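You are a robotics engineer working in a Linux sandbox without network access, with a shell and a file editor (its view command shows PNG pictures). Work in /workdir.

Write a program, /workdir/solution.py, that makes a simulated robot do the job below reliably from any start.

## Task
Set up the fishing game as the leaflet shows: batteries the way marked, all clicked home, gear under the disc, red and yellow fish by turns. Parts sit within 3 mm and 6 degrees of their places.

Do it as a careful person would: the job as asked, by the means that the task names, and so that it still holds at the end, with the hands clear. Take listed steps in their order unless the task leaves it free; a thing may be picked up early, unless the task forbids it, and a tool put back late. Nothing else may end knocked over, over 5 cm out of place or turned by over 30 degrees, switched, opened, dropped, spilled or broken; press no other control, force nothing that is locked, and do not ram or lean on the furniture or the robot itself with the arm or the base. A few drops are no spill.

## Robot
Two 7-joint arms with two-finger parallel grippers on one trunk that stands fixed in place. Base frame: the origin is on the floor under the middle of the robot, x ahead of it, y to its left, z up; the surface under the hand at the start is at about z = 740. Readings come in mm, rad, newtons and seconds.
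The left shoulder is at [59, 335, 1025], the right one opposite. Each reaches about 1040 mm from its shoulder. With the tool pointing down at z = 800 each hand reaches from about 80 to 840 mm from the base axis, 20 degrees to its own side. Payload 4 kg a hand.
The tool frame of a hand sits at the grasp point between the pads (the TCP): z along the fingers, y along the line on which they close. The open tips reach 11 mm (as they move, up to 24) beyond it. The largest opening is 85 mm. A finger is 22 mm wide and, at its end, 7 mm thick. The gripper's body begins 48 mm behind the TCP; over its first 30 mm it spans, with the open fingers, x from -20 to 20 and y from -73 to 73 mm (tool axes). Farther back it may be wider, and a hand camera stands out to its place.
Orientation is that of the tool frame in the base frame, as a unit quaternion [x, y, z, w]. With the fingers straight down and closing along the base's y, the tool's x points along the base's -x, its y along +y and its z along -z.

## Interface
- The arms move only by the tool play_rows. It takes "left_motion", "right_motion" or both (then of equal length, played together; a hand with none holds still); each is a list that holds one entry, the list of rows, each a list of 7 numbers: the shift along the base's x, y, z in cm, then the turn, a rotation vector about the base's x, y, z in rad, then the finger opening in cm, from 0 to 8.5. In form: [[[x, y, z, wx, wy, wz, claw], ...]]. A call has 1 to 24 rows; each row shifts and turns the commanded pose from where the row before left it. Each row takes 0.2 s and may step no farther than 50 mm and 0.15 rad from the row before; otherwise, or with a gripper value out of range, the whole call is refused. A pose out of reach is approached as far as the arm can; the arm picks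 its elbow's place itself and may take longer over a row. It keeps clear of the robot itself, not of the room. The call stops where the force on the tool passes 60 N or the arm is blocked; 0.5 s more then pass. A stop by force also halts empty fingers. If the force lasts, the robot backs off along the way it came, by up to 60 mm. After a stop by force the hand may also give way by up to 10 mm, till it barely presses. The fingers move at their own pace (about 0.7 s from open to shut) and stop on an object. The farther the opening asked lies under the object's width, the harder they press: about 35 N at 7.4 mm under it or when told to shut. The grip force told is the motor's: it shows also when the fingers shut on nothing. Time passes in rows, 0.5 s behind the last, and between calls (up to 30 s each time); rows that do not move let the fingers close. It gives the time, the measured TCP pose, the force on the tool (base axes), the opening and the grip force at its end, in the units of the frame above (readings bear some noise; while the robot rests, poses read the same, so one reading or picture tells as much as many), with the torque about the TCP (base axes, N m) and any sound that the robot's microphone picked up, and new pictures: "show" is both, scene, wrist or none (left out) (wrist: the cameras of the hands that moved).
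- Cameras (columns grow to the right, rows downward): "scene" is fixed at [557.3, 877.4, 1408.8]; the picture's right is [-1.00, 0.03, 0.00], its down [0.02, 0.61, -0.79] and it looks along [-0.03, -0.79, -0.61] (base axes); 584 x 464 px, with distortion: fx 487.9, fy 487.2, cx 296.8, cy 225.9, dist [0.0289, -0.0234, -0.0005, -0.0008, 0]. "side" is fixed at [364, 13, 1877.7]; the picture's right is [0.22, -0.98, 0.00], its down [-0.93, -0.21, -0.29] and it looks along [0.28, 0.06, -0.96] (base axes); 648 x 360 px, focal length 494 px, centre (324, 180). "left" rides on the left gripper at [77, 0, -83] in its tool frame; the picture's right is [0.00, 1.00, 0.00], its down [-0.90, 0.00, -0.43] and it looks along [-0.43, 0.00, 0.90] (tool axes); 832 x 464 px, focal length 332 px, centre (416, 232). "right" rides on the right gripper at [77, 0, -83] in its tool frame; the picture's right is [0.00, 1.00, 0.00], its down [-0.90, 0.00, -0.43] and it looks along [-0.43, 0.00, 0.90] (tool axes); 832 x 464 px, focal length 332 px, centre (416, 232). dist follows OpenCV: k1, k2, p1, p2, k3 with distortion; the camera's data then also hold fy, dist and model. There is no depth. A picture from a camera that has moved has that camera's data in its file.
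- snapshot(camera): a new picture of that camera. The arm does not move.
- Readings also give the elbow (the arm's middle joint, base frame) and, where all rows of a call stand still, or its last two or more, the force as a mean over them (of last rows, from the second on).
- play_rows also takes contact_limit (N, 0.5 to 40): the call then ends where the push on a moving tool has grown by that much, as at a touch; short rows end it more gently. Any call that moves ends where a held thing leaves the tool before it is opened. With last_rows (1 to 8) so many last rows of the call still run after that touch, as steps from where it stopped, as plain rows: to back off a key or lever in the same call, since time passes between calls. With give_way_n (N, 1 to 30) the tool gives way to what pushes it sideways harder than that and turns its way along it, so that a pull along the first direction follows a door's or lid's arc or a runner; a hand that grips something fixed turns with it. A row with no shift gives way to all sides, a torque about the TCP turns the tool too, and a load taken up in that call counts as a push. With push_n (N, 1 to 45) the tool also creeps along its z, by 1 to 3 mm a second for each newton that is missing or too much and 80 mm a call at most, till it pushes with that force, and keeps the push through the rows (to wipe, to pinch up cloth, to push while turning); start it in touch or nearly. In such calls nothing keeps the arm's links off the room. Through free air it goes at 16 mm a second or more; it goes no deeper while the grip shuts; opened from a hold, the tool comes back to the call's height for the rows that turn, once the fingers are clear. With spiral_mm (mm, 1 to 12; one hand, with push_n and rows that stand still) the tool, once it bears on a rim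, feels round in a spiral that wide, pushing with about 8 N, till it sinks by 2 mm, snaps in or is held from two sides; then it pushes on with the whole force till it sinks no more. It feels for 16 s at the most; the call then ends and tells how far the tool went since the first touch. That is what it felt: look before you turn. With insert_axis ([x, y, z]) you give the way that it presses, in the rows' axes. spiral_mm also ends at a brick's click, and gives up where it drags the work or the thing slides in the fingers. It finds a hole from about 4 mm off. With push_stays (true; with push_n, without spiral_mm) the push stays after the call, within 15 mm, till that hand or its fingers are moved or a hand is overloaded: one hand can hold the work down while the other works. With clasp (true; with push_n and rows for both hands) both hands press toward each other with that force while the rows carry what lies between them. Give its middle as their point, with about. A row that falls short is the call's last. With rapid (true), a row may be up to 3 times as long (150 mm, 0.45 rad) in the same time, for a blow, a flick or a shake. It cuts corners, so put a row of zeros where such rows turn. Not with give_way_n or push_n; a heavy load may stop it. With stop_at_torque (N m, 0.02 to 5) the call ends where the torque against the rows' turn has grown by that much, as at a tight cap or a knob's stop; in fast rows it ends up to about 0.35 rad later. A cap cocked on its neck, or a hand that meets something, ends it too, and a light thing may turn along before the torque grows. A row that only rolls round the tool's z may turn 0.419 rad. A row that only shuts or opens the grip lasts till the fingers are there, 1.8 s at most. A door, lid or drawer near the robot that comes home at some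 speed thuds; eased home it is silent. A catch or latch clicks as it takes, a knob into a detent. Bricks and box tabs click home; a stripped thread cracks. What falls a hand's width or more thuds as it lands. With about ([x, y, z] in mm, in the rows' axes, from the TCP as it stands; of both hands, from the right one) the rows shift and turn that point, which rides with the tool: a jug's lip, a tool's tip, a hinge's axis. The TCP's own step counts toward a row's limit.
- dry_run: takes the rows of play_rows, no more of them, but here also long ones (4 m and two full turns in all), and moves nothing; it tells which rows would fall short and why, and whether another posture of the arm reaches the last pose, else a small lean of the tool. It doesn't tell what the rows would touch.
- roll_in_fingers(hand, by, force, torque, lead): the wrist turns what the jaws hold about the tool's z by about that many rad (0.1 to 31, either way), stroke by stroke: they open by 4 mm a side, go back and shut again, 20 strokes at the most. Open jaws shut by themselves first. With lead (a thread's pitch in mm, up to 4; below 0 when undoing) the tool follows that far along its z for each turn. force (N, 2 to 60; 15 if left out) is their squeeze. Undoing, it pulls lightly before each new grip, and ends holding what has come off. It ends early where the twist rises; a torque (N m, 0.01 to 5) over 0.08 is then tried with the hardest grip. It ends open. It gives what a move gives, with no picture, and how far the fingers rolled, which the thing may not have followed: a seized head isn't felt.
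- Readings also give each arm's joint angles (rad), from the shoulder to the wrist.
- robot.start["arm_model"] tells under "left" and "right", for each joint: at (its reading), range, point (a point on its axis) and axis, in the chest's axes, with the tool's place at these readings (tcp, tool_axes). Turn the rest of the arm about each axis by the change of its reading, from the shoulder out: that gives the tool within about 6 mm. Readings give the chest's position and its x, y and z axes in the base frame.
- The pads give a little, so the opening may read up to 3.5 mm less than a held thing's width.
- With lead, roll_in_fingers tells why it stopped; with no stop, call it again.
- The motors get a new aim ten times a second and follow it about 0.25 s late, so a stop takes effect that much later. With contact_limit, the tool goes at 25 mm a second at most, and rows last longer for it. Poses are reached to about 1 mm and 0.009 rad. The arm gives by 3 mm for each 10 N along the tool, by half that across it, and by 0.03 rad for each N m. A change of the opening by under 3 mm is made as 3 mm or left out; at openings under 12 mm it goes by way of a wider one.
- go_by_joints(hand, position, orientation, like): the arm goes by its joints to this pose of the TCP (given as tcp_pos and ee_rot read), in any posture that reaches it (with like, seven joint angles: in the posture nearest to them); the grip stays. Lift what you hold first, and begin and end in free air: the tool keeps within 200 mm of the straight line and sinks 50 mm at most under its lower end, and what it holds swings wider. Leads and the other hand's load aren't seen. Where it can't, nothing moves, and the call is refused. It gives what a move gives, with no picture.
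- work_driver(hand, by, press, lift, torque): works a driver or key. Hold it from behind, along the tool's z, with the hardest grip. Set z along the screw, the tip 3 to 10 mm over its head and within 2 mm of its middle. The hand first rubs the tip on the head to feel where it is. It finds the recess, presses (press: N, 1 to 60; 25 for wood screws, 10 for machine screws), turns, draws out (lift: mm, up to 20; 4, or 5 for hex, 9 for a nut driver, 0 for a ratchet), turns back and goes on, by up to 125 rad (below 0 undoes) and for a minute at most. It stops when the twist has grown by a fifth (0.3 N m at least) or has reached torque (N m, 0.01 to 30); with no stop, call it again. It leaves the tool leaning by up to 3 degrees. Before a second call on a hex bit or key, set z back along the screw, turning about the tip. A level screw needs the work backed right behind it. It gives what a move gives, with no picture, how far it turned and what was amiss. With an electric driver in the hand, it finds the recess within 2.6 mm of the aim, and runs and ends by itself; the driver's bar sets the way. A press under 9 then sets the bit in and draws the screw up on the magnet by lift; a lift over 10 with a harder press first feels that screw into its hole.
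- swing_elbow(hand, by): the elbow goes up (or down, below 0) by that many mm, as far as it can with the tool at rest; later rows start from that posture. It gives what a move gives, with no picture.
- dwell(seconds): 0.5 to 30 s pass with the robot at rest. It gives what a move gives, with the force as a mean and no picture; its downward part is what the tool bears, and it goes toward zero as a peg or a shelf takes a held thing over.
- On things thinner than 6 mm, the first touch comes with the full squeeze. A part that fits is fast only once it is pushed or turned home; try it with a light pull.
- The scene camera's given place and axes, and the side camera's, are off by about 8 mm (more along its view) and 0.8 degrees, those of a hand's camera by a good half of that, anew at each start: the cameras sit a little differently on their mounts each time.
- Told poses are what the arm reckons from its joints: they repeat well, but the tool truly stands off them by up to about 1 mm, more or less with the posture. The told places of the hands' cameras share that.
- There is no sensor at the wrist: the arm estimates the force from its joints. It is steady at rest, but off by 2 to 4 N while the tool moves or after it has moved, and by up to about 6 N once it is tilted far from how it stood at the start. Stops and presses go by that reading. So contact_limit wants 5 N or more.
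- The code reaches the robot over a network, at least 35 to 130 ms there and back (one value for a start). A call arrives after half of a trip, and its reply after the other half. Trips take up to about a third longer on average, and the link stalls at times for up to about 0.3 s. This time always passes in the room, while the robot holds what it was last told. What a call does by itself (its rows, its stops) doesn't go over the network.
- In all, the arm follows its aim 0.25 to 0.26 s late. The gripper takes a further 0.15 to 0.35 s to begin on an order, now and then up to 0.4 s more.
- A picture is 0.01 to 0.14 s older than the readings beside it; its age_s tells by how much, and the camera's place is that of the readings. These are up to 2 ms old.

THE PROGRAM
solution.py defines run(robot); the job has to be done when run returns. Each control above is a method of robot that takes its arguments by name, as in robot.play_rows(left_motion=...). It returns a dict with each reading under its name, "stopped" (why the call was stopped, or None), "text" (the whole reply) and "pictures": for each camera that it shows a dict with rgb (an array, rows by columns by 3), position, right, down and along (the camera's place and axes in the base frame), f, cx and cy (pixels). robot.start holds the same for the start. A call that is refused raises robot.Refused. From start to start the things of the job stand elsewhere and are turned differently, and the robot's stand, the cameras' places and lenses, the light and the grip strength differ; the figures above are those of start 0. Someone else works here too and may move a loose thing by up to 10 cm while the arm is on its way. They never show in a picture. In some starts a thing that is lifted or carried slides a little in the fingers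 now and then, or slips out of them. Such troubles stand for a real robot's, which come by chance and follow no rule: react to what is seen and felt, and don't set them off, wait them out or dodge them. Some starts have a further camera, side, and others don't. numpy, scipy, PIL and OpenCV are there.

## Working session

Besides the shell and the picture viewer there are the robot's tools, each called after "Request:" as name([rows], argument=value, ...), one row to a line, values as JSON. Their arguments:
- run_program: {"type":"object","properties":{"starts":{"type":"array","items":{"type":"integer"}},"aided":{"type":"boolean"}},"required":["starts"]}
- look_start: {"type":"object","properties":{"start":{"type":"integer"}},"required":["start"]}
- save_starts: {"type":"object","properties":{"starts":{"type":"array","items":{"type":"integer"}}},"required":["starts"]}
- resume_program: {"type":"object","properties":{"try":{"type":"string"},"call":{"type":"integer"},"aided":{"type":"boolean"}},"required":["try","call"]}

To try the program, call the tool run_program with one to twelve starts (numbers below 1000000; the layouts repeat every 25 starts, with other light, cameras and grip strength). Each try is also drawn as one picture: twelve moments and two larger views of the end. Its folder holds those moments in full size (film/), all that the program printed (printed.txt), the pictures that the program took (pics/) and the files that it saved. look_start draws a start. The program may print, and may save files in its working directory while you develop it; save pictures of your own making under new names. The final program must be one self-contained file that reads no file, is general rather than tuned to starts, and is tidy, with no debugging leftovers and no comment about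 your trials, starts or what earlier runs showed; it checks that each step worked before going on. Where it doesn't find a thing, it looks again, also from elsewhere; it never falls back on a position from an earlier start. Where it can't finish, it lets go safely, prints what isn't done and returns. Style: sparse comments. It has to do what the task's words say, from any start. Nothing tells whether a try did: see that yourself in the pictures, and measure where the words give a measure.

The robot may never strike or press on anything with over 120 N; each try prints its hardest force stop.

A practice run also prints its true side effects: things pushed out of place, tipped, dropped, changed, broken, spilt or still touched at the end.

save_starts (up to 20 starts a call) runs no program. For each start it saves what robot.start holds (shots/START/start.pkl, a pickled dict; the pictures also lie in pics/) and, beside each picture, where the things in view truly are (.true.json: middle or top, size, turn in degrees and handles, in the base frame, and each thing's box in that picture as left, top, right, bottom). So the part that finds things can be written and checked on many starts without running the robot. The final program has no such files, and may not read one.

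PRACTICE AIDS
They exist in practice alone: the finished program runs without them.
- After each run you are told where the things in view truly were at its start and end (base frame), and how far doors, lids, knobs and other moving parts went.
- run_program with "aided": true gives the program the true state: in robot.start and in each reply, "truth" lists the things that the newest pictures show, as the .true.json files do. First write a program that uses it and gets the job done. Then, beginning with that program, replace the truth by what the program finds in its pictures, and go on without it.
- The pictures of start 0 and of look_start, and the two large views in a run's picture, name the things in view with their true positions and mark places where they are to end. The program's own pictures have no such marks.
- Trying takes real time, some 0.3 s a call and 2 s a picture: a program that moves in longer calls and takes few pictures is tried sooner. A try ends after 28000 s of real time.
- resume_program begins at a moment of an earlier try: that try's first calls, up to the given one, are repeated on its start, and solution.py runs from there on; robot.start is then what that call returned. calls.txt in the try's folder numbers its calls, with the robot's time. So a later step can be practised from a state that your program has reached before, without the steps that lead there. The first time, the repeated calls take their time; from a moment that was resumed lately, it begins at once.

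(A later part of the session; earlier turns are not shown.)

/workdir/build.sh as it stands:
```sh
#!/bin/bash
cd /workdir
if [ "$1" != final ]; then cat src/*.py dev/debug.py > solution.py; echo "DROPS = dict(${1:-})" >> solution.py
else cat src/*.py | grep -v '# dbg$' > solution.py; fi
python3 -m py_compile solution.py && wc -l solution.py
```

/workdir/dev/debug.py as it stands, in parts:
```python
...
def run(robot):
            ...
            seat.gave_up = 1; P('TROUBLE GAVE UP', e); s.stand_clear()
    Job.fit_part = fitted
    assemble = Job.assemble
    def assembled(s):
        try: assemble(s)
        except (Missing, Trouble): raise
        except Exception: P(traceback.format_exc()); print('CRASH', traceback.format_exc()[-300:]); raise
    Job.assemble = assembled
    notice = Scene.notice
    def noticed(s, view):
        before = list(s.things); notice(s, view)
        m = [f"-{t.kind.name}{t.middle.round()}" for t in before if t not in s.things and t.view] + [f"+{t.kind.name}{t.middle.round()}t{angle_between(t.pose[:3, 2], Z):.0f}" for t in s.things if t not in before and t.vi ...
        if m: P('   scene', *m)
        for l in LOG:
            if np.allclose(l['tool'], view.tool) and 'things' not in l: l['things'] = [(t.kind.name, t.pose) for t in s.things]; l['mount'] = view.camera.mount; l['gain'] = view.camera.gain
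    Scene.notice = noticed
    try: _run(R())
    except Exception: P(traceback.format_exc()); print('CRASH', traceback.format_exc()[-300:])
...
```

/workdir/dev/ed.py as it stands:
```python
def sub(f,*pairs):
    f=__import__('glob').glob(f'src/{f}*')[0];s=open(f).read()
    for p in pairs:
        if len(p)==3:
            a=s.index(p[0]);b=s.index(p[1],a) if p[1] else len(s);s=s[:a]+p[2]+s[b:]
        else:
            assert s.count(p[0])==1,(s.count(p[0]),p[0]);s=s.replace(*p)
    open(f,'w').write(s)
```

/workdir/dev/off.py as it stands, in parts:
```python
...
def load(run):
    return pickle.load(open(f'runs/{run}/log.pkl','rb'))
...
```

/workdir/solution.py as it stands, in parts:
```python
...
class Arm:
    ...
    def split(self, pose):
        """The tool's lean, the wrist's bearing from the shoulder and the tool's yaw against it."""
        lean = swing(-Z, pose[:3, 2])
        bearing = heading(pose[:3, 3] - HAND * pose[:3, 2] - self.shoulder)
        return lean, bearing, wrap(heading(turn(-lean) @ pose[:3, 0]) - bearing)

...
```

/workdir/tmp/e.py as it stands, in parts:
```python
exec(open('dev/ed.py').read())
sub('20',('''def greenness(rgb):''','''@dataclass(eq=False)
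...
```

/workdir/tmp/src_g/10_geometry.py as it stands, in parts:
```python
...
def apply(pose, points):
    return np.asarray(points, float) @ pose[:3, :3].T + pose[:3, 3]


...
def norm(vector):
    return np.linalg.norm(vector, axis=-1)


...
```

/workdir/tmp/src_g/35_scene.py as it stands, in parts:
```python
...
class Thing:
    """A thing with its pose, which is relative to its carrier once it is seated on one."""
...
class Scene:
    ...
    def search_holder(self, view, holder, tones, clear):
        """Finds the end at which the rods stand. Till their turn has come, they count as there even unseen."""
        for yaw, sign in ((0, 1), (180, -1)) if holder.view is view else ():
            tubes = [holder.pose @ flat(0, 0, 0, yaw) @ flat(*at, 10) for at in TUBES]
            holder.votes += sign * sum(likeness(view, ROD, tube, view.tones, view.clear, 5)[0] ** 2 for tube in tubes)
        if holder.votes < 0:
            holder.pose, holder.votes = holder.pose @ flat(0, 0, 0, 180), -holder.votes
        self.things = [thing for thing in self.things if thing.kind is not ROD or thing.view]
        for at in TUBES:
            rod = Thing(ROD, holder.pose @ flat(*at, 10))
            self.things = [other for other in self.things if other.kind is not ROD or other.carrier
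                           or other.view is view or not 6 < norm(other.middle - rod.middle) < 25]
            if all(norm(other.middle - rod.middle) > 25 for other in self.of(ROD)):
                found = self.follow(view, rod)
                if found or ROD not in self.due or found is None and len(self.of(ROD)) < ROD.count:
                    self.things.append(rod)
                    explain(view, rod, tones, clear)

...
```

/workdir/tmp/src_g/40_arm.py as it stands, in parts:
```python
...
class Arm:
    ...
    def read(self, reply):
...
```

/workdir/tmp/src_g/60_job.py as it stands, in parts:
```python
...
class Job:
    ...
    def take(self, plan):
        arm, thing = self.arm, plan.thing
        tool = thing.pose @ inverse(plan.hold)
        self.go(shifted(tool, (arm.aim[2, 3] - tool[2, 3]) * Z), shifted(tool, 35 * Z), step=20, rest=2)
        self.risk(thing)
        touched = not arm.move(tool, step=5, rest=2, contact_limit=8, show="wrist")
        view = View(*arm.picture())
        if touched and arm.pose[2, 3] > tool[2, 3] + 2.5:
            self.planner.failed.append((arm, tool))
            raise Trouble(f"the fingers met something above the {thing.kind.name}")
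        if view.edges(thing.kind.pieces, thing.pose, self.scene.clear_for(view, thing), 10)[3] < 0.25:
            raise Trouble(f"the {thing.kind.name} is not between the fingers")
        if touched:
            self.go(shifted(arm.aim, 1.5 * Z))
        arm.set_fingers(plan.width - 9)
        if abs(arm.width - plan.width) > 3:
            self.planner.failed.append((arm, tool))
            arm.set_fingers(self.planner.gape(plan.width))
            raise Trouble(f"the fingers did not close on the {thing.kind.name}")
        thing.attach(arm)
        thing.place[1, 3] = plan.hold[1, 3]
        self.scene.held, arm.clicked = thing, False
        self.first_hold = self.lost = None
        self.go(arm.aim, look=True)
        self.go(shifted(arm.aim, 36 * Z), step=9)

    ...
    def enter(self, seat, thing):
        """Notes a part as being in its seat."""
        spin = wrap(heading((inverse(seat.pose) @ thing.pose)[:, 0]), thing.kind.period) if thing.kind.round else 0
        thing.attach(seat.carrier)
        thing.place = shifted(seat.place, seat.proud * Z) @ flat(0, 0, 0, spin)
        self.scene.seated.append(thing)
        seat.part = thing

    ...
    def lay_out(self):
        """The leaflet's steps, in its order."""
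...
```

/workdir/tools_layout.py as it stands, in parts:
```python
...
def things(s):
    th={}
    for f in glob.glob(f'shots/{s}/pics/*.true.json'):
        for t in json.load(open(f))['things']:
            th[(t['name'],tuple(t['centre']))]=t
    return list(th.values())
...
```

View /workdir/tmp/a.png

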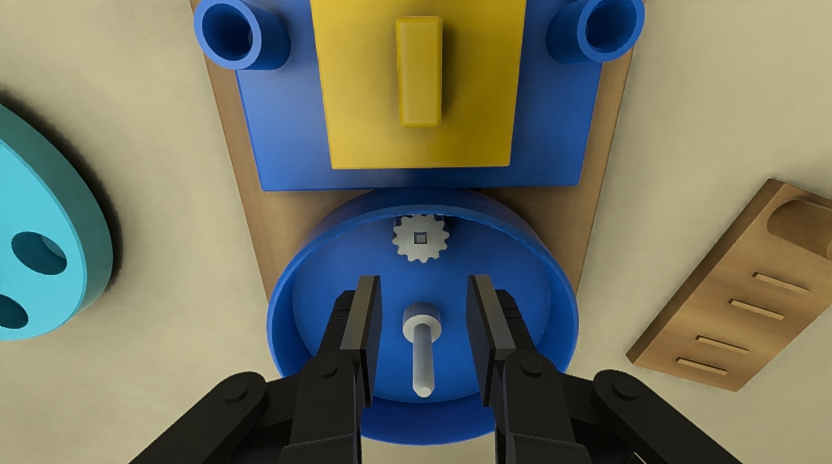

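Request:
run_program(starts=[2000,2001,2003,2005,2007,2008,2010,2013,2021,2022,2023,2024])

```text
start 2000: the program ran to its end; ended at 815 s after 373 calls; force stops 0; side effects: none; picture: runs/027_start2000/film.png
truly, at the start (base frame, mm): fishing game base middle [660.0, 32.0, 776.0], turned -1.0 degrees; drive gear middle [548.0, -182.0, 745.0], turned 152.0 degrees; pond disc middle [531.0, 251.0, 760.0], turned -56.0 degrees; red toy fish middle [705.0, 252.0, 760.0], turned -62.0 degrees; yellow toy fish middle [750.0, 196.0, 760.0], turned -113.0 degrees; red toy fish middle [691.0, 395.0, 760.0], turned -59.0 degrees; yellow toy fish middle [539.0, 475.0, 760.0], turned -135.0 degrees; red toy fish middle [748.0, 367.0, 760.0], turned 152.0 degrees; yellow toy fish middle [848.0, 415.0, 760.0], turned 150.0 degrees; toy fishing rod middle [715.0, -208.0, 820.0], turned -88.0 degrees; toy fishing rod middle [716.0, -264.0, 820.0], turned -88.0 degrees; round battery middle [739.0, -425.0, 753.0], turned 21.0 degrees; round battery middle [717.0, -345.0, 753.0], turned -37.0 degrees; battery cover middle [803.0, -195.0, 758.0], turned 108.0 degrees; hub cap middle [894.0, -238.0, 749.0], turned -29.0 degrees; parts holder middle [664.0, -238.0, 760.0], turned -88.0 degrees
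truly, at the end (base frame, mm): fishing game base middle [660.0, 32.0, 776.0], turned -1.0 degrees; drive gear middle [676.0, 31.0, 765.0], turned 178.0 degrees; pond disc middle [618.0, 33.0, 783.0], turned -60.0 degrees; red toy fish middle [592.0, 79.0, 795.0], turned 8.0 degrees; yellow toy fish middle [564.0, 33.0, 795.0], turned -2.0 degrees; red toy fish middle [672.0, 32.0, 795.0], turned -1.0 degrees; yellow toy fish middle [646.0, 79.0, 795.0], turned -67.0 degrees; red toy fish middle [591.0, -14.0, 795.0], turned 0.0 degrees; yellow toy fish middle [645.0, -15.0, 795.0], turned -2.0 degrees; toy fishing rod middle [762.0, -37.0, 830.0], turned -11.0 degrees; toy fishing rod middle [766.0, 91.0, 830.0], turned 3.0 degrees; round battery middle [751.0, 45.0, 773.0], turned 0.0 degrees; round battery middle [750.0, 15.0, 773.0], turned -2.0 degrees; battery cover middle [750.0, 30.0, 786.0], turned -1.0 degrees; hub cap middle [618.0, 33.0, 814.0], turned -37.0 degrees; parts holder middle [664.0, -237.0, 760.0], turned -88.0 degrees
Trying again: the red fish has slipped out of the fingers.

start 2001: the program ran to its end; ended at 791 s after 355 calls; force stops 0; side effects: none; picture: runs/027_start2001/film.png
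truly, at the start (base frame, mm): fishing game base middle [425.0, -30.0, 776.0], turned 4.0 degrees; drive gear middle [779.0, -278.0, 745.0], turned 59.0 degrees; pond disc middle [498.0, 216.0, 760.0], turned -18.0 degrees; red toy fish middle [727.0, 116.0, 760.0], turned 31.0 degrees; yellow toy fish middle [723.0, 201.0, 760.0], turned -73.0 degrees; red toy fish middle [799.0, 157.0, 760.0], turned -180.0 degrees; yellow toy fish middle [592.0, 365.0, 760.0], turned 138.0 degrees; red toy fish middle [564.0, 455.0, 760.0], turned 88.0 degrees; yellow toy fish middle [696.0, 297.0, 760.0], turned -164.0 degrees; toy fishing rod middle [579.0, -242.0, 820.0], turned -124.0 degrees; toy fishing rod middle [548.0, -289.0, 820.0], turned -124.0 degrees; round battery middle [714.0, -66.0, 753.0], turned -11.0 degrees; round battery middle [775.0, -172.0, 753.0], turned -87.0 degrees; battery cover middle [854.0, -406.0, 758.0], turned 171.0 degrees; hub cap middle [589.0, -391.0, 749.0], turned -54.0 degrees; parts holder middle [520.0, -237.0, 760.0], turned -124.0 degrees
truly, at the end (base frame, mm): fishing game base middle [425.0, -30.0, 776.0], turned 4.0 degrees; drive gear middle [441.0, -29.0, 765.0], turned 94.0 degrees; pond disc middle [383.0, -33.0, 783.0], turned 5.0 degrees; red toy fish middle [352.0, 11.0, 795.0], turned -1.0 degrees; yellow toy fish middle [406.0, 16.0, 795.0], turned 6.0 degrees; red toy fish middle [359.0, -83.0, 795.0], turned 7.0 degrees; yellow toy fish middle [329.0, -38.0, 795.0], turned 1.0 degrees; red toy fish middle [437.0, -29.0, 795.0], turned 0.0 degrees; yellow toy fish middle [414.0, -78.0, 795.0], turned 3.0 degrees; toy fishing rod middle [533.0, -89.0, 830.0], turned -2.0 degrees; toy fishing rod middle [523.0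, 39.0, 830.0], turned -11.0 degrees; round battery middle [513.0, -9.0, 773.0], turned 4.0 degrees; round battery middle [516.0, -39.0, 773.0], turned 5.0 degrees; battery cover middle [514.0, -24.0, 786.0], turned -176.0 degrees; hub cap middle [383.0, -33.0, 814.0], turned -50.0 degrees; parts holder middle [520.0, -238.0, 760.0], turned -124.0 degrees
Trying again: the red fish has slipped out of the fingers.

start 2003: the program ran to its end; ended at 698 s after 308 calls; force stops 0; side effects: none; picture: runs/027_start2003/film.png
truly, at the start (base frame, mm): fishing game base middle [465.0, -192.0, 776.0], turned 14.0 degrees; drive gear middle [662.0, -123.0, 745.0], turned 75.0 degrees; pond disc middle [404.0, 84.0, 760.0], turned -156.0 degrees; red toy fish middle [777.0, -76.0, 760.0], turned 116.0 degrees; yellow toy fish middle [719.0, 29.0, 760.0], turned -134.0 degrees; red toy fish middle [787.0, 176.0, 760.0], turned 96.0 degrees; yellow toy fish middle [433.0, 234.0, 760.0], turned -54.0 degrees; red toy fish middle [506.0, 241.0, 760.0], turned -47.0 degrees; yellow toy fish middle [721.0, 259.0, 760.0], turned -48.0 degrees; toy fishing rod middle [665.0, -374.0, 820.0], turned -85.0 degrees; toy fishing rod middle [670.0, -430.0, 820.0], turned -85.0 degrees; round battery middle [727.0, -253.0, 753.0], turned -26.0 degrees; round battery middle [650.0, -12.0, 753.0], turned -52.0 degrees; battery cover middle [677.0, -514.0, 758.0], turned -95.0 degrees; hub cap middle [901.0, -389.0, 749.0], turned 128.0 degrees; parts holder middle [616.0, -406.0, 760.0], turned -85.0 degrees
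truly, at the end (base frame, mm): fishing game base middle [465.0, -192.0, 776.0], turned 14.0 degrees; pond disc middle [425.0, -202.0, 783.0], turned -164.0 degrees; red toy fish middle [411.0, -255.0, 795.0], turned 18.0 degrees; yellow toy fish middle [464.0, -240.0, 795.0], turned 16.0 degrees; red toy fish middle [386.0, -165.0, 795.0], turned 15.0 degrees; yellow toy fish middle [372.0, -217.0, 795.0], turned 12.0 degrees; red toy fish middle [477.0, -187.0, 795.0], turned 20.0 degrees; yellow toy fish middle [439.0, -150.0, 795.0], turned 14.0 degrees; toy fishing rod middle [553.0, -106.0, 830.0], turned 51.0 degrees; toy fishing rod middle [582.0, -231.0, 830.0], turned 8.0 degrees; round battery middle [556.0, -185.0, 773.0], turned 14.0 degrees; battery cover middle [553.0, -170.0, 786.0], turned 14.0 degrees; hub cap middle [425.0, -202.0, 814.0], turned 59.0 degrees; parts holder middle [616.0, -406.0, 760.0], turned -85.0 degrees

start 2005: the program ran to its end; ended at 673 s after 307 calls; force stops 0; side effects: none; picture: runs/027_start2005/film.png
truly, at the start (base frame, mm): fishing game base middle [622.0, -79.0, 776.0], turned -87.0 degrees; drive gear middle [455.0, -88.0, 745.0], turned 43.0 degrees; pond disc middle [499.0, 209.0, 760.0], turned -71.0 degrees; red toy fish middle [765.0, 113.0, 760.0], turned -147.0 degrees; yellow toy fish middle [714.0, 163.0, 760.0], turned -83.0 degrees; red toy fish middle [673.0, 216.0, 760.0], turned -82.0 degrees; yellow toy fish middle [516.0, 400.0, 760.0], turned -16.0 degrees; red toy fish middle [608.0, 363.0, 760.0], turned -99.0 degrees; yellow toy fish middle [765.0, 310.0, 760.0], turned 174.0 degrees; toy fishing rod middle [671.0, -267.0, 820.0], turned -90.0 degrees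; toy fishing rod middle [672.0, -323.0, 820.0], turned -90.0 degrees; round battery middle [460.0, -27.0, 753.0], turned -95.0 degrees; round battery middle [784.0, -320.0, 753.0], turned 26.0 degrees; battery cover middle [553.0, -410.0, 758.0], turned 123.0 degrees; hub cap middle [749.0, -486.0, 749.0], turned 6.0 degrees; parts holder middle [620.0, -295.0, 760.0], turned -90.0 degrees
truly, at the end (base frame, mm): fishing game base middle [622.0, -79.0, 776.0], turned -87.0 degrees; drive gear middle [623.0, -95.0, 765.0], turned -3.0 degrees; pond disc middle [620.0, -37.0, 783.0], turned -27.0 degrees; red toy fish middle [573.0, -11.0, 795.0], turned -84.0 degrees; yellow toy fish middle [669.0, -62.0, 795.0], turned -85.0 degrees; red toy fish middle [666.0, -8.0, 795.0], turned -85.0 degrees; yellow toy fish middle [618.0, 17.0, 795.0], turned -91.0 degrees; red toy fish middle [623.0, -91.0, 795.0], turned -88.0 degrees; yellow toy fish middle [575.0, -65.0, 795.0], turned -87.0 degrees; toy fishing rod middle [561.0, -185.0, 830.0], turned -97.0 degrees; toy fishing rod middle [689.0, -178.0, 830.0], turned -94.0 degrees; round battery middle [642.0, -168.0, 773.0], turned -86.0 degrees; round battery middle [612.0, -169.0, 773.0], turned -87.0 degrees; battery cover middle [627.0, -168.0, 786.0], turned 93.0 degrees; hub cap middle [620.0, -37.0, 814.0], turned 10.0 degrees; parts holder middle [620.0, -296.0, 760.0], turned -90.0 degrees

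start 2007: the program ran to its end; ended at 715 s after 318 calls; force stops 0; side effects: none; picture: runs/027_start2007/film.png
truly, at the start (base frame, mm): fishing game base middle [632.0, 19.0, 776.0], turned 90.0 degrees; drive gear middle [541.0, -331.0, 745.0], turned 147.0 degrees; pond disc middle [498.0, 322.0, 760.0], turned -103.0 degrees; red toy fish middle [753.0, 235.0, 760.0], turned 51.0 degrees; yellow toy fish middle [675.0, 190.0, 760.0], turned 93.0 degrees; red toy fish middle [771.0, 387.0, 760.0], turned 57.0 degrees; yellow toy fish middle [530.0, 502.0, 760.0], turned -172.0 degrees; red toy fish middle [576.0, 525.0, 760.0], turned 96.0 degrees; yellow toy fish middle [571.0, 458.0, 760.0], turned 93.0 degrees; toy fishing rod middle [695.0, -203.0, 820.0], turned -111.0 degrees; toy fishing rod middle [675.0, -255.0, 820.0], turned -111.0 degrees; round battery middle [488.0, 28.0, 753.0], turned 159.0 degrees; round battery middle [639.0, -398.0, 753.0], turned 53.0 degrees; battery cover middle [429.0, -69.0, 758.0], turned -50.0 degrees; hub cap middle [460.0, -167.0, 749.0], turned 113.0 degrees; parts holder middle [637.0, -210.0, 760.0], turned -111.0 degrees
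truly, at the end (base frame, mm): fishing game base middle [632.0, 19.0, 776.0], turned 90.0 degrees; drive gear middle [632.0, 35.0, 765.0], turned -179.0 degrees; pond disc middle [632.0, -23.0, 783.0], turned -89.0 degrees; red toy fish middle [586.0, -50.0, 795.0], turned 90.0 degrees; yellow toy fish middle [585.0, 3.0, 795.0], turned 94.0 degrees; red toy fish middle [680.0, -50.0, 795.0], turned 88.0 degrees; yellow toy fish middle [679.0, 4.0, 795.0], turned 91.0 degrees; red toy fish middle [632.0, 30.0, 795.0], turned 86.0 degrees; yellow toy fish middle [633.0, -77.0, 795.0], turned 87.0 degrees; toy fishing rod middle [693.0, 124.0, 830.0], turned -103.0 degrees; toy fishing rod middle [570.0, 123.0, 830.0], turned 74.0 degrees; round battery middle [617.0, 109.0, 773.0], turned 91.0 degrees; round battery middle [647.0, 109.0, 773.0], turned 91.0 degrees; battery cover middle [632.0, 109.0, 786.0], turned -90.0 degrees; hub cap middle [632.0, -23.0, 814.0], turned 117.0 degrees; parts holder middle [637.0, -210.0, 760.0], turned -111.0 degrees

start 2008: the program ran to its end; ended at 680 s after 309 calls; force stops 0; side effects: none; picture: runs/027_start2008/film.png
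truly, at the start (base frame, mm): fishing game base middle [451.0, -150.0, 776.0], turned -1.0 degrees; drive gear middle [699.0, -354.0, 745.0], turned -152.0 degrees; pond disc middle [507.0, 83.0, 760.0], turned -146.0 degrees; red toy fish middle [722.0, -57.0, 760.0], turned -4.0 degrees; yellow toy fish middle [726.0, 140.0, 760.0], turned -174.0 degrees; red toy fish middle [708.0, 15.0, 760.0], turned -129.0 degrees; yellow toy fish middle [519.0, 279.0, 760.0], turned 26.0 degrees; red toy fish middle [647.0, 313.0, 760.0], turned 11.0 degrees; yellow toy fish middle [704.0, 217.0, 760.0], turned -52.0 degrees; toy fishing rod middle [528.0, -320.0, 820.0], turned -80.0 degrees; toy fishing rod middle [538.0, -375.0, 820.0], turned -80.0 degrees; round battery middle [650.0, -266.0, 753.0], turned -56.0 degrees; round battery middle [675.0, -192.0, 753.0], turned 135.0 degrees; battery cover middle [458.0, -555.0, 758.0], turned 76.0 degrees; hub cap middle [662.0, -550.0, 749.0], turned 111.0 degrees; parts holder middle [482.0, -357.0, 760.0], turned -80.0 degrees
truly, at the end (base frame, mm): fishing game base middle [451.0, -150.0, 776.0], turned -1.0 degrees; drive gear middle [467.0, -150.0, 765.0], turned 1.0 degrees; pond disc middle [409.0, -149.0, 783.0], turned 180.0 degrees; red toy fish middle [382.0, -102.0, 795.0], turned 0.0 degrees; yellow toy fish middle [436.0, -197.0, 795.0], turned -2.0 degrees; red toy fish middle [382.0, -196.0, 795.0], turned -1.0 degrees; yellow toy fish middle [436.0, -102.0, 795.0], turned 4.0 degrees; red toy fish middle [464.0, -149.0, 795.0], turned 1.0 degrees; yellow toy fish middle [355.0, -149.0, 795.0], turned -3.0 degrees; toy fishing rod middle [554.0, -217.0, 830.0], turned 6.0 degrees; toy fishing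 rod middle [555.0, -90.0, 830.0], turned -9.0 degrees; round battery middle [541.0, -136.0, 773.0], turned -1.0 degrees; round battery middle [541.0, -166.0, 773.0], turned -1.0 degrees; battery cover middle [541.0, -151.0, 786.0], turned -1.0 degrees; hub cap middle [409.0, -149.0, 814.0], turned 115.0 degrees; parts holder middle [482.0, -357.0, 760.0], turned -79.0 degrees

start 2010: the program ran to its end; ended at 767 s after 337 calls; force stops 0; side effects: none; picture: runs/027_start2010/film.png
truly, at the start (base frame, mm): fishing game base middle [651.0, -107.0, 776.0], turned -7.0 degrees; drive gear middle [736.0, -447.0, 745.0], turned 74.0 degrees; pond disc middle [432.0, 169.0, 760.0], turned 146.0 degrees; red toy fish middle [725.0, 48.0, 760.0], turned -77.0 degrees; yellow toy fish middle [605.0, 185.0, 760.0], turned -91.0 degrees; red toy fish middle [750.0, 222.0, 760.0], turned -129.0 degrees; yellow toy fish middle [467.0, 370.0, 760.0], turned 145.0 degrees; red toy fish middle [552.0, 371.0, 760.0], turned 160.0 degrees; yellow toy fish middle [787.0, 305.0, 760.0], turned 175.0 degrees; toy fishing rod middle [531.0, -262.0, 820.0], turned -70.0 degrees; toy fishing rod middle [550.0, -315.0, 820.0], turned -70.0 degrees; round battery middle [450.0, -356.0, 763.0], turned 18.0 degrees; round battery middle [642.0, -284.0, 753.0], turned -90.0 degrees; battery cover middle [822.0, -434.0, 758.0], turned -148.0 degrees; hub cap middle [778.0, -299.0, 749.0], turned -15.0 degrees; parts holder middle [492.0, -306.0, 760.0], turned -70.0 degrees
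truly, at the end (base frame, mm): fishing game base middle [590.0, -70.0, 776.0], turned -7.0 degrees; drive gear middle [606.0, -71.0, 765.0], turned 83.0 degrees; pond disc middle [548.0, -65.0, 783.0], turned 174.0 degrees; red toy fish middle [526.0, -15.0, 795.0], turned -6.0 degrees; yellow toy fish middle [579.0, -21.0, 795.0], turned -3.0 degrees; red toy fish middle [516.0, -109.0, 795.0], turned 1.0 degrees; yellow toy fish middle [494.0, -59.0, 795.0], turned -6.0 degrees; red toy fish middle [602.0, -71.0, 795.0], turned -7.0 degrees; yellow toy fish middle [570.0, -114.0, 795.0], turned 166.0 degrees; toy fishing rod middle [701.0, -21.0, 830.0], turned 19.0 degrees; toy fishing rod middle [685.0, -148.0, 830.0], turned -9.0 degrees; round battery middle [677.0, -95.0, 773.0], turned -7.0 degrees; round battery middle [681.0, -65.0, 773.0], turned -7.0 degrees; battery cover middle [679.0, -80.0, 786.0], turned 173.0 degrees; hub cap middle [548.0, -65.0, 814.0], turned -17.0 degrees; parts holder middle [492.0, -306.0, 760.0], turned -70.0 degrees

start 2013: the program ran to its end; ended at 716 s after 325 calls; force stops 0; side effects: none; picture: runs/027_start2013/film.png
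truly, at the start (base frame, mm): fishing game base middle [545.0, -175.0, 776.0], turned -16.0 degrees; drive gear middle [660.0, -478.0, 745.0], turned -106.0 degrees; pond disc middle [451.0, 100.0, 760.0], turned 151.0 degrees; red toy fish middle [755.0, -46.0, 760.0], turned 93.0 degrees; yellow toy fish middle [682.0, 103.0, 760.0], turned -97.0 degrees; red toy fish middle [716.0, 184.0, 760.0], turned -45.0 degrees; yellow toy fish middle [467.0, 253.0, 760.0], turned -98.0 degrees; red toy fish middle [518.0, 274.0, 760.0], turned -135.0 degrees; yellow toy fish middle [598.0, 215.0, 760.0], turned -100.0 degrees; toy fishing rod middle [647.0, -357.0, 820.0], turned -90.0 degrees; toy fishing rod middle [647.0, -413.0, 820.0], turned -90.0 degrees; round battery middle [429.0, -371.0, 753.0], turned -47.0 degrees; round battery middle [812.0, -339.0, 753.0], turned -131.0 degrees; battery cover middle [717.0, -367.0, 758.0], turned 175.0 degrees; hub cap middle [450.0, -490.0, 749.0], turned 175.0 degrees; parts holder middle [595.0, -385.0, 760.0], turned -90.0 degrees
truly, at the end (base frame, mm): fishing game base middle [545.0, -175.0, 776.0], turned -16.0 degrees; drive gear middle [560.0, -180.0, 765.0], turned -16.0 degrees; pond disc middle [505.0, -163.0, 783.0], turned 164.0 degrees; red toy fish middle [466.0, -201.0, 795.0], turned -14.0 degrees; yellow toy fish middle [454.0, -148.0, 795.0], turned -10.0 degrees; red toy fish middle [558.0, -179.0, 795.0], turned -14.0 degrees; yellow toy fish middle [518.0, -217.0, 795.0], turned -19.0 degrees; red toy fish middle [493.0, -112.0, 795.0], turned -14.0 degrees; yellow toy fish middle [545.0, -127.0, 795.0], turned -16.0 degrees; toy fishing rod middle [627.0, -268.0, 830.0], turned -10.0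 degrees; toy fishing rod middle [662.0, -145.0, 830.0], turned -23.0 degrees; round battery middle [636.0, -186.0, 773.0], turned -16.0 degrees; round battery middle [628.0, -215.0, 773.0], turned -16.0 degrees; battery cover middle [632.0, -200.0, 786.0], turned 164.0 degrees; hub cap middle [505.0, -164.0, 814.0], turned 178.0 degrees; parts holder middle [595.0, -385.0, 760.0], turned -90.0 degrees

start 2021: the program ran to its end; ended at 1324 s after 398 calls; force stops 0; side effects: none; picture: runs/027_start2021/film.png
truly, at the start (base frame, mm): fishing game base middle [581.0, -135.0, 776.0], turned 3.0 degrees; drive gear middle [403.0, -374.0, 745.0], turned -83.0 degrees; pond disc middle [564.0, 137.0, 760.0], turned -131.0 degrees; red toy fish middle [792.0, 127.0, 760.0], turned 94.0 degrees; yellow toy fish middle [772.0, 70.0, 760.0], turned -106.0 degrees; red toy fish middle [897.0, 138.0, 760.0], turned 109.0 degrees; yellow toy fish middle [407.0, 228.0, 760.0], turned -62.0 degrees; red toy fish middle [452.0, 290.0, 760.0], turned -176.0 degrees; yellow toy fish middle [651.0, 332.0, 760.0], turned 131.0 degrees; toy fishing rod middle [590.0, -274.0, 820.0], turned -92.0 degrees; toy fishing rod middle [588.0, -330.0, 820.0], turned -92.0 degrees; round battery middle [691.0, -383.0, 753.0], turned 70.0 degrees; round battery middle [668.0, -309.0, 753.0], turned 84.0 degrees; battery cover middle [546.0, -574.0, 758.0], turned 70.0 degrees; hub cap middle [564.0, -433.0, 749.0], turned -115.0 degrees; parts holder middle [538.0, -300.0, 760.0], turned -92.0 degrees
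truly, at the end (base frame, mm): fishing game base middle [581.0, -135.0, 776.0], turned 3.0 degrees; drive gear middle [403.0, -374.0, 745.0], turned -83.0 degrees; pond disc middle [564.0, 137.0, 760.0], turned -131.0 degrees; red toy fish middle [792.0, 127.0, 760.0], turned 94.0 degrees; yellow toy fish middle [772.0, 70.0, 760.0], turned -106.0 degrees; red toy fish middle [897.0, 138.0, 760.0], turned 109.0 degrees; yellow toy fish middle [407.0, 228.0, 760.0], turned -62.0 degrees; red toy fish middle [452.0, 290.0, 760.0], turned -176.0 degrees; yellow toy fish middle [651.0, 332.0, 760.0], turned 131.0 degrees; toy fishing rod middle [525.0, 385.0, 810.0], turned -99.0 degrees; toy fishing rod middle [393.0, 58.0, 810.0], turned -88.0 degrees; round battery middle [670.0, -115.0, 773.0], turned 3.0 degrees; round battery middle [621.0, -305.0, 753.0], turned 85.0 degrees; battery cover middle [546.0, -574.0, 758.0], turned 70.0 degrees; hub cap middle [564.0, -433.0, 749.0], turned -115.0 degrees; parts holder middle [538.0, -300.0, 760.0], turned -92.0 degrees
Trying again: the battery has slipped out of the fingers.
Trying again: no hand can take the battery.
Trying again: no hand can take the battery.
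Trying again: no hand can take the battery.
Trying again: no hand can take the battery.
Trying again: no hand can take the battery.
Trying again: no hand can take the battery.
Trying again: no hand can take the battery.
Trying again: no hand can take the battery.
Trying again: no hand can take the battery.
Trying again: no hand can take the battery.
Trying again: no hand can take the battery.
Trying again: no hand can take the battery.
Trying again: no hand can take the battery.
Stopped: the battery could not be fitted. Not fitted: battery, cover, gear, disc, hub cap, red fish, red fish, red fish, yellow fish, yellow fish, yellow fish, rod, rod.

start 2022: the program ran to its end; ended at 1040 s after 458 calls; force stops 0; side effects: none; picture: runs/027_start2022/film.png
truly, at the start (base frame, mm): fishing game base middle [575.0, -19.0, 776.0], turned 174.0 degrees; drive gear middle [442.0, -263.0, 745.0], turned 92.0 degrees; pond disc middle [480.0, 205.0, 760.0], turned -11.0 degrees; red toy fish middle [729.0, 129.0, 760.0], turned -154.0 degrees; yellow toy fish middle [707.0, 228.0, 760.0], turned 133.0 degrees; red toy fish middle [746.0, 302.0, 760.0], turned -119.0 degrees; yellow toy fish middle [468.0, 419.0, 760.0], turned 152.0 degrees; red toy fish middle [605.0, 391.0, 760.0], turned 141.0 degrees; yellow toy fish middle [675.0, 300.0, 760.0], turned 94.0 degrees; toy fishing rod middle [664.0, -200.0, 820.0], turned -85.0 degrees; toy fishing rod middle [669.0, -255.0, 820.0], turned -85.0 degrees; round battery middle [766.0, -261.0, 753.0], turned 85.0 degrees; round battery middle [436.0, -152.0, 753.0], turned 54.0 degrees; battery cover middle [665.0, -429.0, 758.0], turned -136.0 degrees; hub cap middle [843.0, -354.0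, 749.0], turned -133.0 degrees; parts holder middle [615.0, -232.0, 760.0], turned -85.0 degrees
truly, at the end (base frame, mm): fishing game base middle [576.0, -19.0, 776.0], turned 174.0 degrees; drive gear middle [560.0, -17.0, 765.0], turned 83.0 degrees; pond disc middle [617.0, -24.0, 783.0], turned -6.0 degrees; red toy fish middle [639.0, -73.0, 795.0], turned 174.0 degrees; yellow toy fish middle [586.0, -67.0, 795.0], turned 171.0 degrees; red toy fish middle [564.0, -18.0, 795.0], turned 174.0 degrees; yellow toy fish middle [672.0, -30.0, 795.0], turned 175.0 degrees; red toy fish middle [650.0, 20.0, 795.0], turned 177.0 degrees; yellow toy fish middle [596.0, 25.0, 795.0], turned 173.0 degrees; toy fishing rod middle [480.0, 58.0, 830.0], turned 154.0 degrees; toy fishing rod middle [464.0, -69.0, 830.0], turned -156.0 degrees; round battery middle [488.0, 6.0, 773.0], turned 174.0 degrees; round battery middle [485.0, -24.0, 773.0], turned 174.0 degrees; battery cover middle [486.0, -9.0, 786.0], turned 174.0 degrees; hub cap middle [617.0, -23.0, 814.0], turned -141.0 degrees; parts holder middle [615.0, -232.0, 760.0], turned -85.0 degrees
Trying again: the cover has slipped out of the fingers.
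Trying again: the red fish has slipped out of the fingers.
Trying again: the red fish is not between the fingers.
Trying again: the yellow fish has slipped out of the fingers.
Trying again: the rod has slipped out of the fingers.

start 2023: the program ran to its end; ended at 741 s after 326 calls; force stops 0; side effects: none; picture: runs/027_start2023/film.png
truly, at the start (base frame, mm): fishing game base middle [605.0, -50.0, 776.0], turned -90.0 degrees; drive gear middle [394.0, -216.0, 745.0], turned -154.0 degrees; pond disc middle [496.0, 217.0, 760.0], turned 118.0 degrees; red toy fish middle [735.0, 233.0, 760.0], turned 56.0 degrees; yellow toy fish middle [680.0, 142.0, 760.0], turned 151.0 degrees; red toy fish middle [758.0, 292.0, 760.0], turned 79.0 degrees; yellow toy fish middle [615.0, 364.0, 760.0], turned -72.0 degrees; red toy fish middle [514.0, 373.0, 760.0], turned 155.0 degrees; yellow toy fish middle [708.0, 372.0, 760.0], turned -70.0 degrees; toy fishing rod middle [646.0, -257.0, 820.0], turned -90.0 degrees; toy fishing rod middle [646.0, -313.0, 820.0], turned -90.0 degrees; round battery middle [747.0, -86.0, 753.0], turned 69.0 degrees; round battery middle [447.0, -84.0, 753.0], turned 165.0 degrees; battery cover middle [727.0, -283.0, 758.0], turned 51.0 degrees; hub cap middle [452.0, -375.0, 749.0], turned 176.0 degrees; parts holder middle [595.0, -285.0, 760.0], turned -90.0 degrees
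truly, at the end (base frame, mm): fishing game base middle [605.0, -50.0, 776.0], turned -90.0 degrees; pond disc middle [605.0, -8.0, 783.0], turned 90.0 degrees; red toy fish middle [559.0, 18.0, 795.0], turned -92.0 degrees; yellow toy fish middle [559.0, -36.0, 795.0], turned -89.0 degrees; red toy fish middle [652.0, 19.0, 795.0], turned -92.0 degrees; yellow toy fish middle [652.0, -36.0, 795.0], turned -92.0 degrees; red toy fish middle [607.0, -61.0, 795.0], turned -61.0 degrees; yellow toy fish middle [605.0, 46.0, 795.0], turned -84.0 degrees; toy fishing rod middle [538.0, -154.0, 830.0], turned -94.0 degrees; toy fishing rod middle [667.0, -154.0, 830.0], turned -87.0 degrees; round battery middle [590.0, -140.0, 773.0], turned -91.0 degrees; round battery middle [620.0, -140.0, 773.0], turned -89.0 degrees; battery cover middle [605.0, -140.0, 786.0], turned 90.0 degrees; hub cap middle [605.0, -8.0, 814.0], turned 176.0 degrees; parts holder middle [595.0, -285.0, 760.0], turned -90.0 degrees

start 2024: the program ran to its end; ended at 719 s after 324 calls; force stops 0; side effects: none; picture: runs/027_start2024/film.png
truly, at the start (base frame, mm): fishing game base middle [464.0, -52.0, 776.0], turned -172.0 degrees; drive gear middle [568.0, -348.0, 745.0], turned 59.0 degrees; pond disc middle [531.0, 224.0, 760.0], turned -92.0 degrees; red toy fish middle [672.0, 213.0, 760.0], turned -49.0 degrees; yellow toy fish middle [791.0, 59.0, 760.0], turned -102.0 degrees; red toy fish middle [754.0, 244.0, 760.0], turned -20.0 degrees; yellow toy fish middle [585.0, 413.0, 760.0], turned -14.0 degrees; red toy fish middle [778.0, 407.0, 760.0], turned -94.0 degrees; yellow toy fish middle [819.0, 168.0, 760.0], turned -51.0 degrees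; toy fishing rod middle [664.0, -237.0, 820.0], turned -108.0 degrees; toy fishing rod middle [647.0, -290.0, 820.0], turned -108.0 degrees; round battery middle [650.0, -386.0, 753.0], turned 117.0 degrees; round battery middle [514.0, -412.0, 753.0], turned -94.0 degrees; battery cover middle [740.0, -452.0, 758.0], turned 148.0 degrees; hub cap middle [769.0, -161.0, 749.0], turned 89.0 degrees; parts holder middle [607.0, -248.0, 760.0], turned -108.0 degrees
truly, at the end (base frame, mm): fishing game base middle [464.0, -52.0, 776.0], turned -172.0 degrees; drive gear middle [448.0, -54.0, 765.0], turned -172.0 degrees; pond disc middle [506.0, -47.0, 783.0], turned -112.0 degrees; red toy fish middle [453.0, -54.0, 795.0], turned -167.0 degrees; yellow toy fish middle [559.0, -39.0, 795.0], turned -169.0 degrees; red toy fish middle [526.0, 4.0, 795.0], turned -168.0 degrees; yellow toy fish middle [485.0, -97.0, 795.0], turned -173.0 degrees; red toy fish middle [539.0, -90.0, 795.0], turned -169.0 degrees; yellow toy fish middle [471.0, -5.0, 795.0], turned -171.0 degrees; toy fishing rod middle [352.0, -1.0, 830.0], turned -159.0 degrees; toy fishing rod middle [370.0, -128.0, 830.0], turned -175.0 degrees; round battery middle [377.0, -80.0, 773.0], turned -172.0 degrees; round battery middle [373.0, -50.0, 773.0], turned -173.0 degrees; battery cover middle [375.0, -65.0, 786.0], turned -171.0 degrees; hub cap middle [506.0, -46.0, 814.0], turned 78.0 degrees; parts holder middle [607.0, -248.0, 760.0], turned -108.0 degrees
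```

```bash
cd /workdir && cp solution.py tmp/final_027.py && python - <<'E'
import cv2,glob,numpy as np,json
F=sorted(glob.glob('runs/027_start2021/pics/*.png'));print(len(F))
for i,f in enumerate(F):
    if 18<i<60:
        j=json.load(open(f[:-3]+'json'));print(i,f.split('/')[-1],np.round(j['position']),np.round(j['along'],2),end=' | ')
def im(i):
    a=cv2.resize(cv2.imread(F[i]),None,fx=.66,fy=.66,interpolation=cv2.INTER_AREA);cv2.putText(a,F[i].split('/')[-1],(4,18),0,0.6,(255,255,255),2);return a
cv2.imwrite('tmp/a.png',np.vstack([np.hstack([im(i) for i in r]) for r in ((27,29,31),(-8,-3,-1))]))
E
./build.sh
```

```text
134
19 078_right.png [ 746. -112.  948.] [-0.43 -0.02 -0.9 ] | 20 080_right.png [ 695. -236.  933.] [-0.21 -0.41 -0.89] | 21 083_right.png [ 695. -236.  909.] [-0.2  -0.41 -0.89] | 22 085_right.png [ 695. -236.  854.] [-0.2  -0.41 -0.89] | 23 088_right.png [ 695. -236.  854.] [-0.2  -0.41 -0.89] | 24 091_right.png [ 695. -236.  992.] [-0.2  -0.41 -0.89] | 25 094_right.png [ 747. -308.  988.] [-0.43 -0.01 -0.9 ] | 26 097_right.png [ 640. -240. 1001.] [ 0.16 -0.4  -0.9 ] | 27 103_right.png [ 646. -385. 1001.] [ 0.13  0.41 -0.9 ] | 28 105_right.png [ 590. -408. 1027.] [ 0.01  0.43 -0.9 ] | 29 108_right.png [ 590. -407.  972.] [ 0.    0.43 -0.9 ] | 30 110_right.png [ 591. -407.  972.] [ 0.    0.43 -0.9 ] | 31 113_right.png [402. -18. 982.] [-0.04  0.43 -0.9 ] | 32 119_right.png [ 402.  -18. 1017.] [-0.04  0.43 -0.9 ] | 33 128_left.png [ 603. -293. 1060.] [ 0.03 -0.07 -1.  ] | 34 130_left.png [ 600. -296.  999.] [ 0.03 -0.07 -1.  ] | 35 132_left.png [ 600. -296.  999.] [ 0.03 -0.07 -1.  ] | 36 138_left.png [ 535.  363. 1048.] [ 0.02 -0.08 -1.  ] | 37 141_left.png [ 535.  362. 1003.] [ 0.02 -0.07 -1.  ] | 38 146_left.png [ 535.  363. 1044.] [ 0.02 -0.07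 -1.  ] | 39 153_left.png [ 601. -296. 1055.] [ 0.04 -0.07 -1.  ] | 40 154_left.png [ 610. -286. 1055.] [ 0.07 -0.04 -1.  ] | 41 159_left.png [ 566. -168.  978.] [ 0.19 -0.8  -0.57] | 42 166_left.png [ 486. -241.  978.] [ 0.79 -0.25 -0.56] | 43 173_right.png [ 604. -316. 1070.] [ 0.06  0.05 -1.  ] | 44 175_right.png [ 605. -316. 1055.] [ 0.06  0.05 -1.  ] | 45 176_right.png [ 595. -309. 1055.] [ 0.02  0.07 -1.  ] | 46 179_right.png [ 595. -309. 1055.] [ 0.02  0.07 -1.  ] | 47 180_right.png [ 607. -260. 1055.] [ 0.06  0.06 -1.  ] | 48 183_right.png [ 582. -308. 1055.] [-0.01  0.07 -1.  ] | 49 184_right.png [ 597. -253. 1055.] [ 0.02  0.07 -1.  ] | 50 185_right.png [ 586. -253. 1056.] [-0.02  0.08 -1.  ] | 51 189_right.png [ 604. -348. 1055.] [ 0.05 -0.05 -1.  ] | 52 191_right.png [ 594. -354. 1056.] [ 0.02 -0.08 -1.  ] | 53 194_right.png [ 594. -354. 1056.] [ 0.02 -0.08 -1.  ] | 54 197_right.png [ 610. -287. 1055.] [ 0.07 -0.04 -1.  ] | 55 199_right.png [ 582. -353. 1055.] [-0.02 -0.07 -1.  ] | 56 207_right.png [ 572. -313. 1055.] [-0.06  0.06 -1.  ] | 57 208_right.png [ 574. -259. 1056.] [-0.05  0.06 -1.  ] | 58 214_right.png [ 601. -296. 1055.] [ 0.03 -0.07 -1.  ] | 59 216_right.png [ 589. -299. 1055.] [-0.01 -0.07 -1.  ] | 2130 solution.py
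```

View /workdir/tmp/a.png

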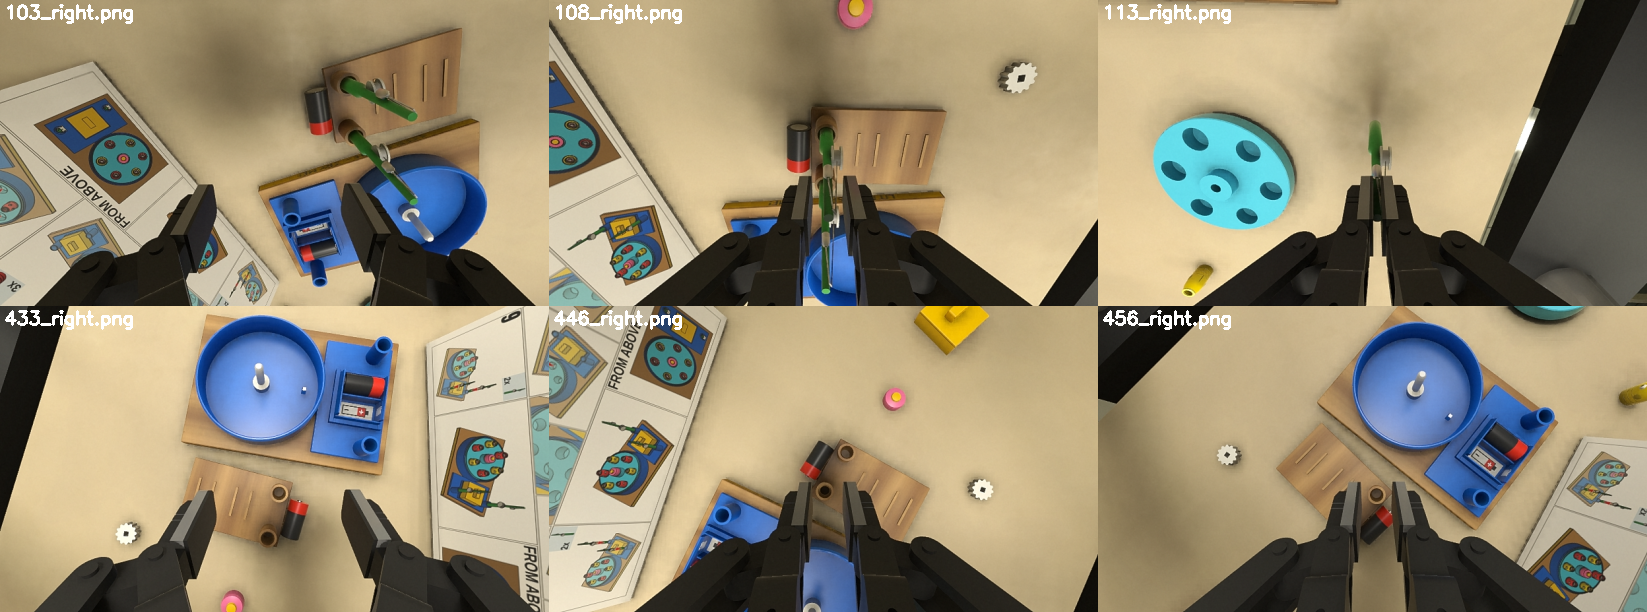

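Request:
run_program(starts=[2021], aided=true)

```text
start 2021: the program ran to its end; ended at 815 s after 368 calls; force stops 0; side effects: none; picture: runs/028_start2021/film.png
truly, at the start (base frame, mm): fishing game base middle [581.0, -135.0, 776.0], turned 3.0 degrees; drive gear middle [403.0, -374.0, 745.0], turned -83.0 degrees; pond disc middle [564.0, 137.0, 760.0], turned -131.0 degrees; red toy fish middle [792.0, 127.0, 760.0], turned 94.0 degrees; yellow toy fish middle [772.0, 70.0, 760.0], turned -106.0 degrees; red toy fish middle [897.0, 138.0, 760.0], turned 109.0 degrees; yellow toy fish middle [407.0, 228.0, 760.0], turned -62.0 degrees; red toy fish middle [452.0, 290.0, 760.0], turned -176.0 degrees; yellow toy fish middle [651.0, 332.0, 760.0], turned 131.0 degrees; toy fishing rod middle [590.0, -274.0, 820.0], turned -92.0 degrees; toy fishing rod middle [588.0, -330.0, 820.0], turned -92.0 degrees; round battery middle [691.0, -383.0, 753.0], turned 70.0 degrees; round battery middle [668.0, -309.0, 753.0], turned 84.0 degrees; battery cover middle [546.0, -574.0, 758.0], turned 70.0 degrees; hub cap middle [564.0, -433.0, 749.0], turned -115.0 degrees; parts holder middle [538.0, -300.0, 760.0], turned -92.0 degrees
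truly, at the end (base frame, mm): fishing game base middle [581.0, -135.0, 776.0], turned 3.0 degrees; drive gear middle [596.0, -134.0, 765.0], turned -86.0 degrees; pond disc middle [539.0, -137.0, 783.0], turned -117.0 degrees; red toy fish middle [510.0, -91.0, 795.0], turned 0.0 degrees; yellow toy fish middle [569.0, -182.0, 795.0], turned -136.0 degrees; red toy fish middle [513.0, -184.0, 795.0], turned 3.0 degrees; yellow toy fish middle [564.0, -88.0, 795.0], turned -67.0 degrees; red toy fish middle [593.0, -133.0, 795.0], turned 6.0 degrees; yellow toy fish middle [486.0, -139.0, 795.0], turned 1.0 degrees; toy fishing rod middle [688.0, -196.0, 830.0], turned -2.0 degrees; toy fishing rod middle [682.0, -68.0, 830.0], turned -1.0 degrees; round battery middle [670.0, -115.0, 773.0], turned 3.0 degrees; round battery middle [671.0, -145.0, 773.0], turned 3.0 degrees; battery cover middle [671.0, -130.0, 786.0], turned 3.0 degrees; hub cap middle [539.0, -137.0, 814.0], turned -107.0 degrees; parts holder middle [538.0, -300.0, 760.0], turned -92.0 degrees
Trying again: the cover has slipped out of the fingers.
Trying again: the red fish is not between the fingers.
```

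```bash
cd /workdir && export OMP_NUM_THREADS=1 && python - <<'E'
exec(open('dev/ed.py').read())
sub('60',("""        self.scene.held, arm.clicked = thing, False
""","""        self.scene.held, arm.clicked = thing, False
        self.scene.due.add(thing.kind)
"""))
sub('35',("Till their turn has come, they count as there even unseen.","Till one is needed or taken, they count as there even unseen."))
s=open('dev/debug.py').read()
s=s.replace("    notice = Scene.notice\n","""    lay_out = Job.lay_out
    def laid(s):
        if DROPS.get('pre'): Job.read_mark = lambda s, y: 0
        lay_out(s)
        for seat in s.seats[:DROPS.get('pre', 0)]:
            s.scene.things = [t for t in s.scene.things if not (t.kind.grips and norm(t.middle - apply(seat.pose, seat.kind.middle)) < 30)]
            t = Thing(seat.kind, seat.pose); s.scene.things.append(t); s.enter(seat, t); t.place = seat.place; seat.home = True
    Job.lay_out = laid
    notice = Scene.notice
""")
open('dev/debug.py','w').write(s)
E
./build.sh "{'pre':1}"; sed -n 72,86p runs/027_start2021/calls.txt | tr '\n' ';'
```

```text
2139 solution.py
72 159.7 s play_rows;73 161.7 s play_rows;74 163.5 s swing_elbow;75 166.5 s play_rows;76 169.5 s play_rows;77 170.7 s swing_elbow;78 173.5 s play_rows;79 178.4 s swing_elbow;80 181.2 s play_rows;81 185.7 s play_rows;82 188.1 s play_rows;83 189.7 s play_rows;84 190.9 s play_rows;85 193.8 s play_rows;86 199.7 s play_rows;
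```

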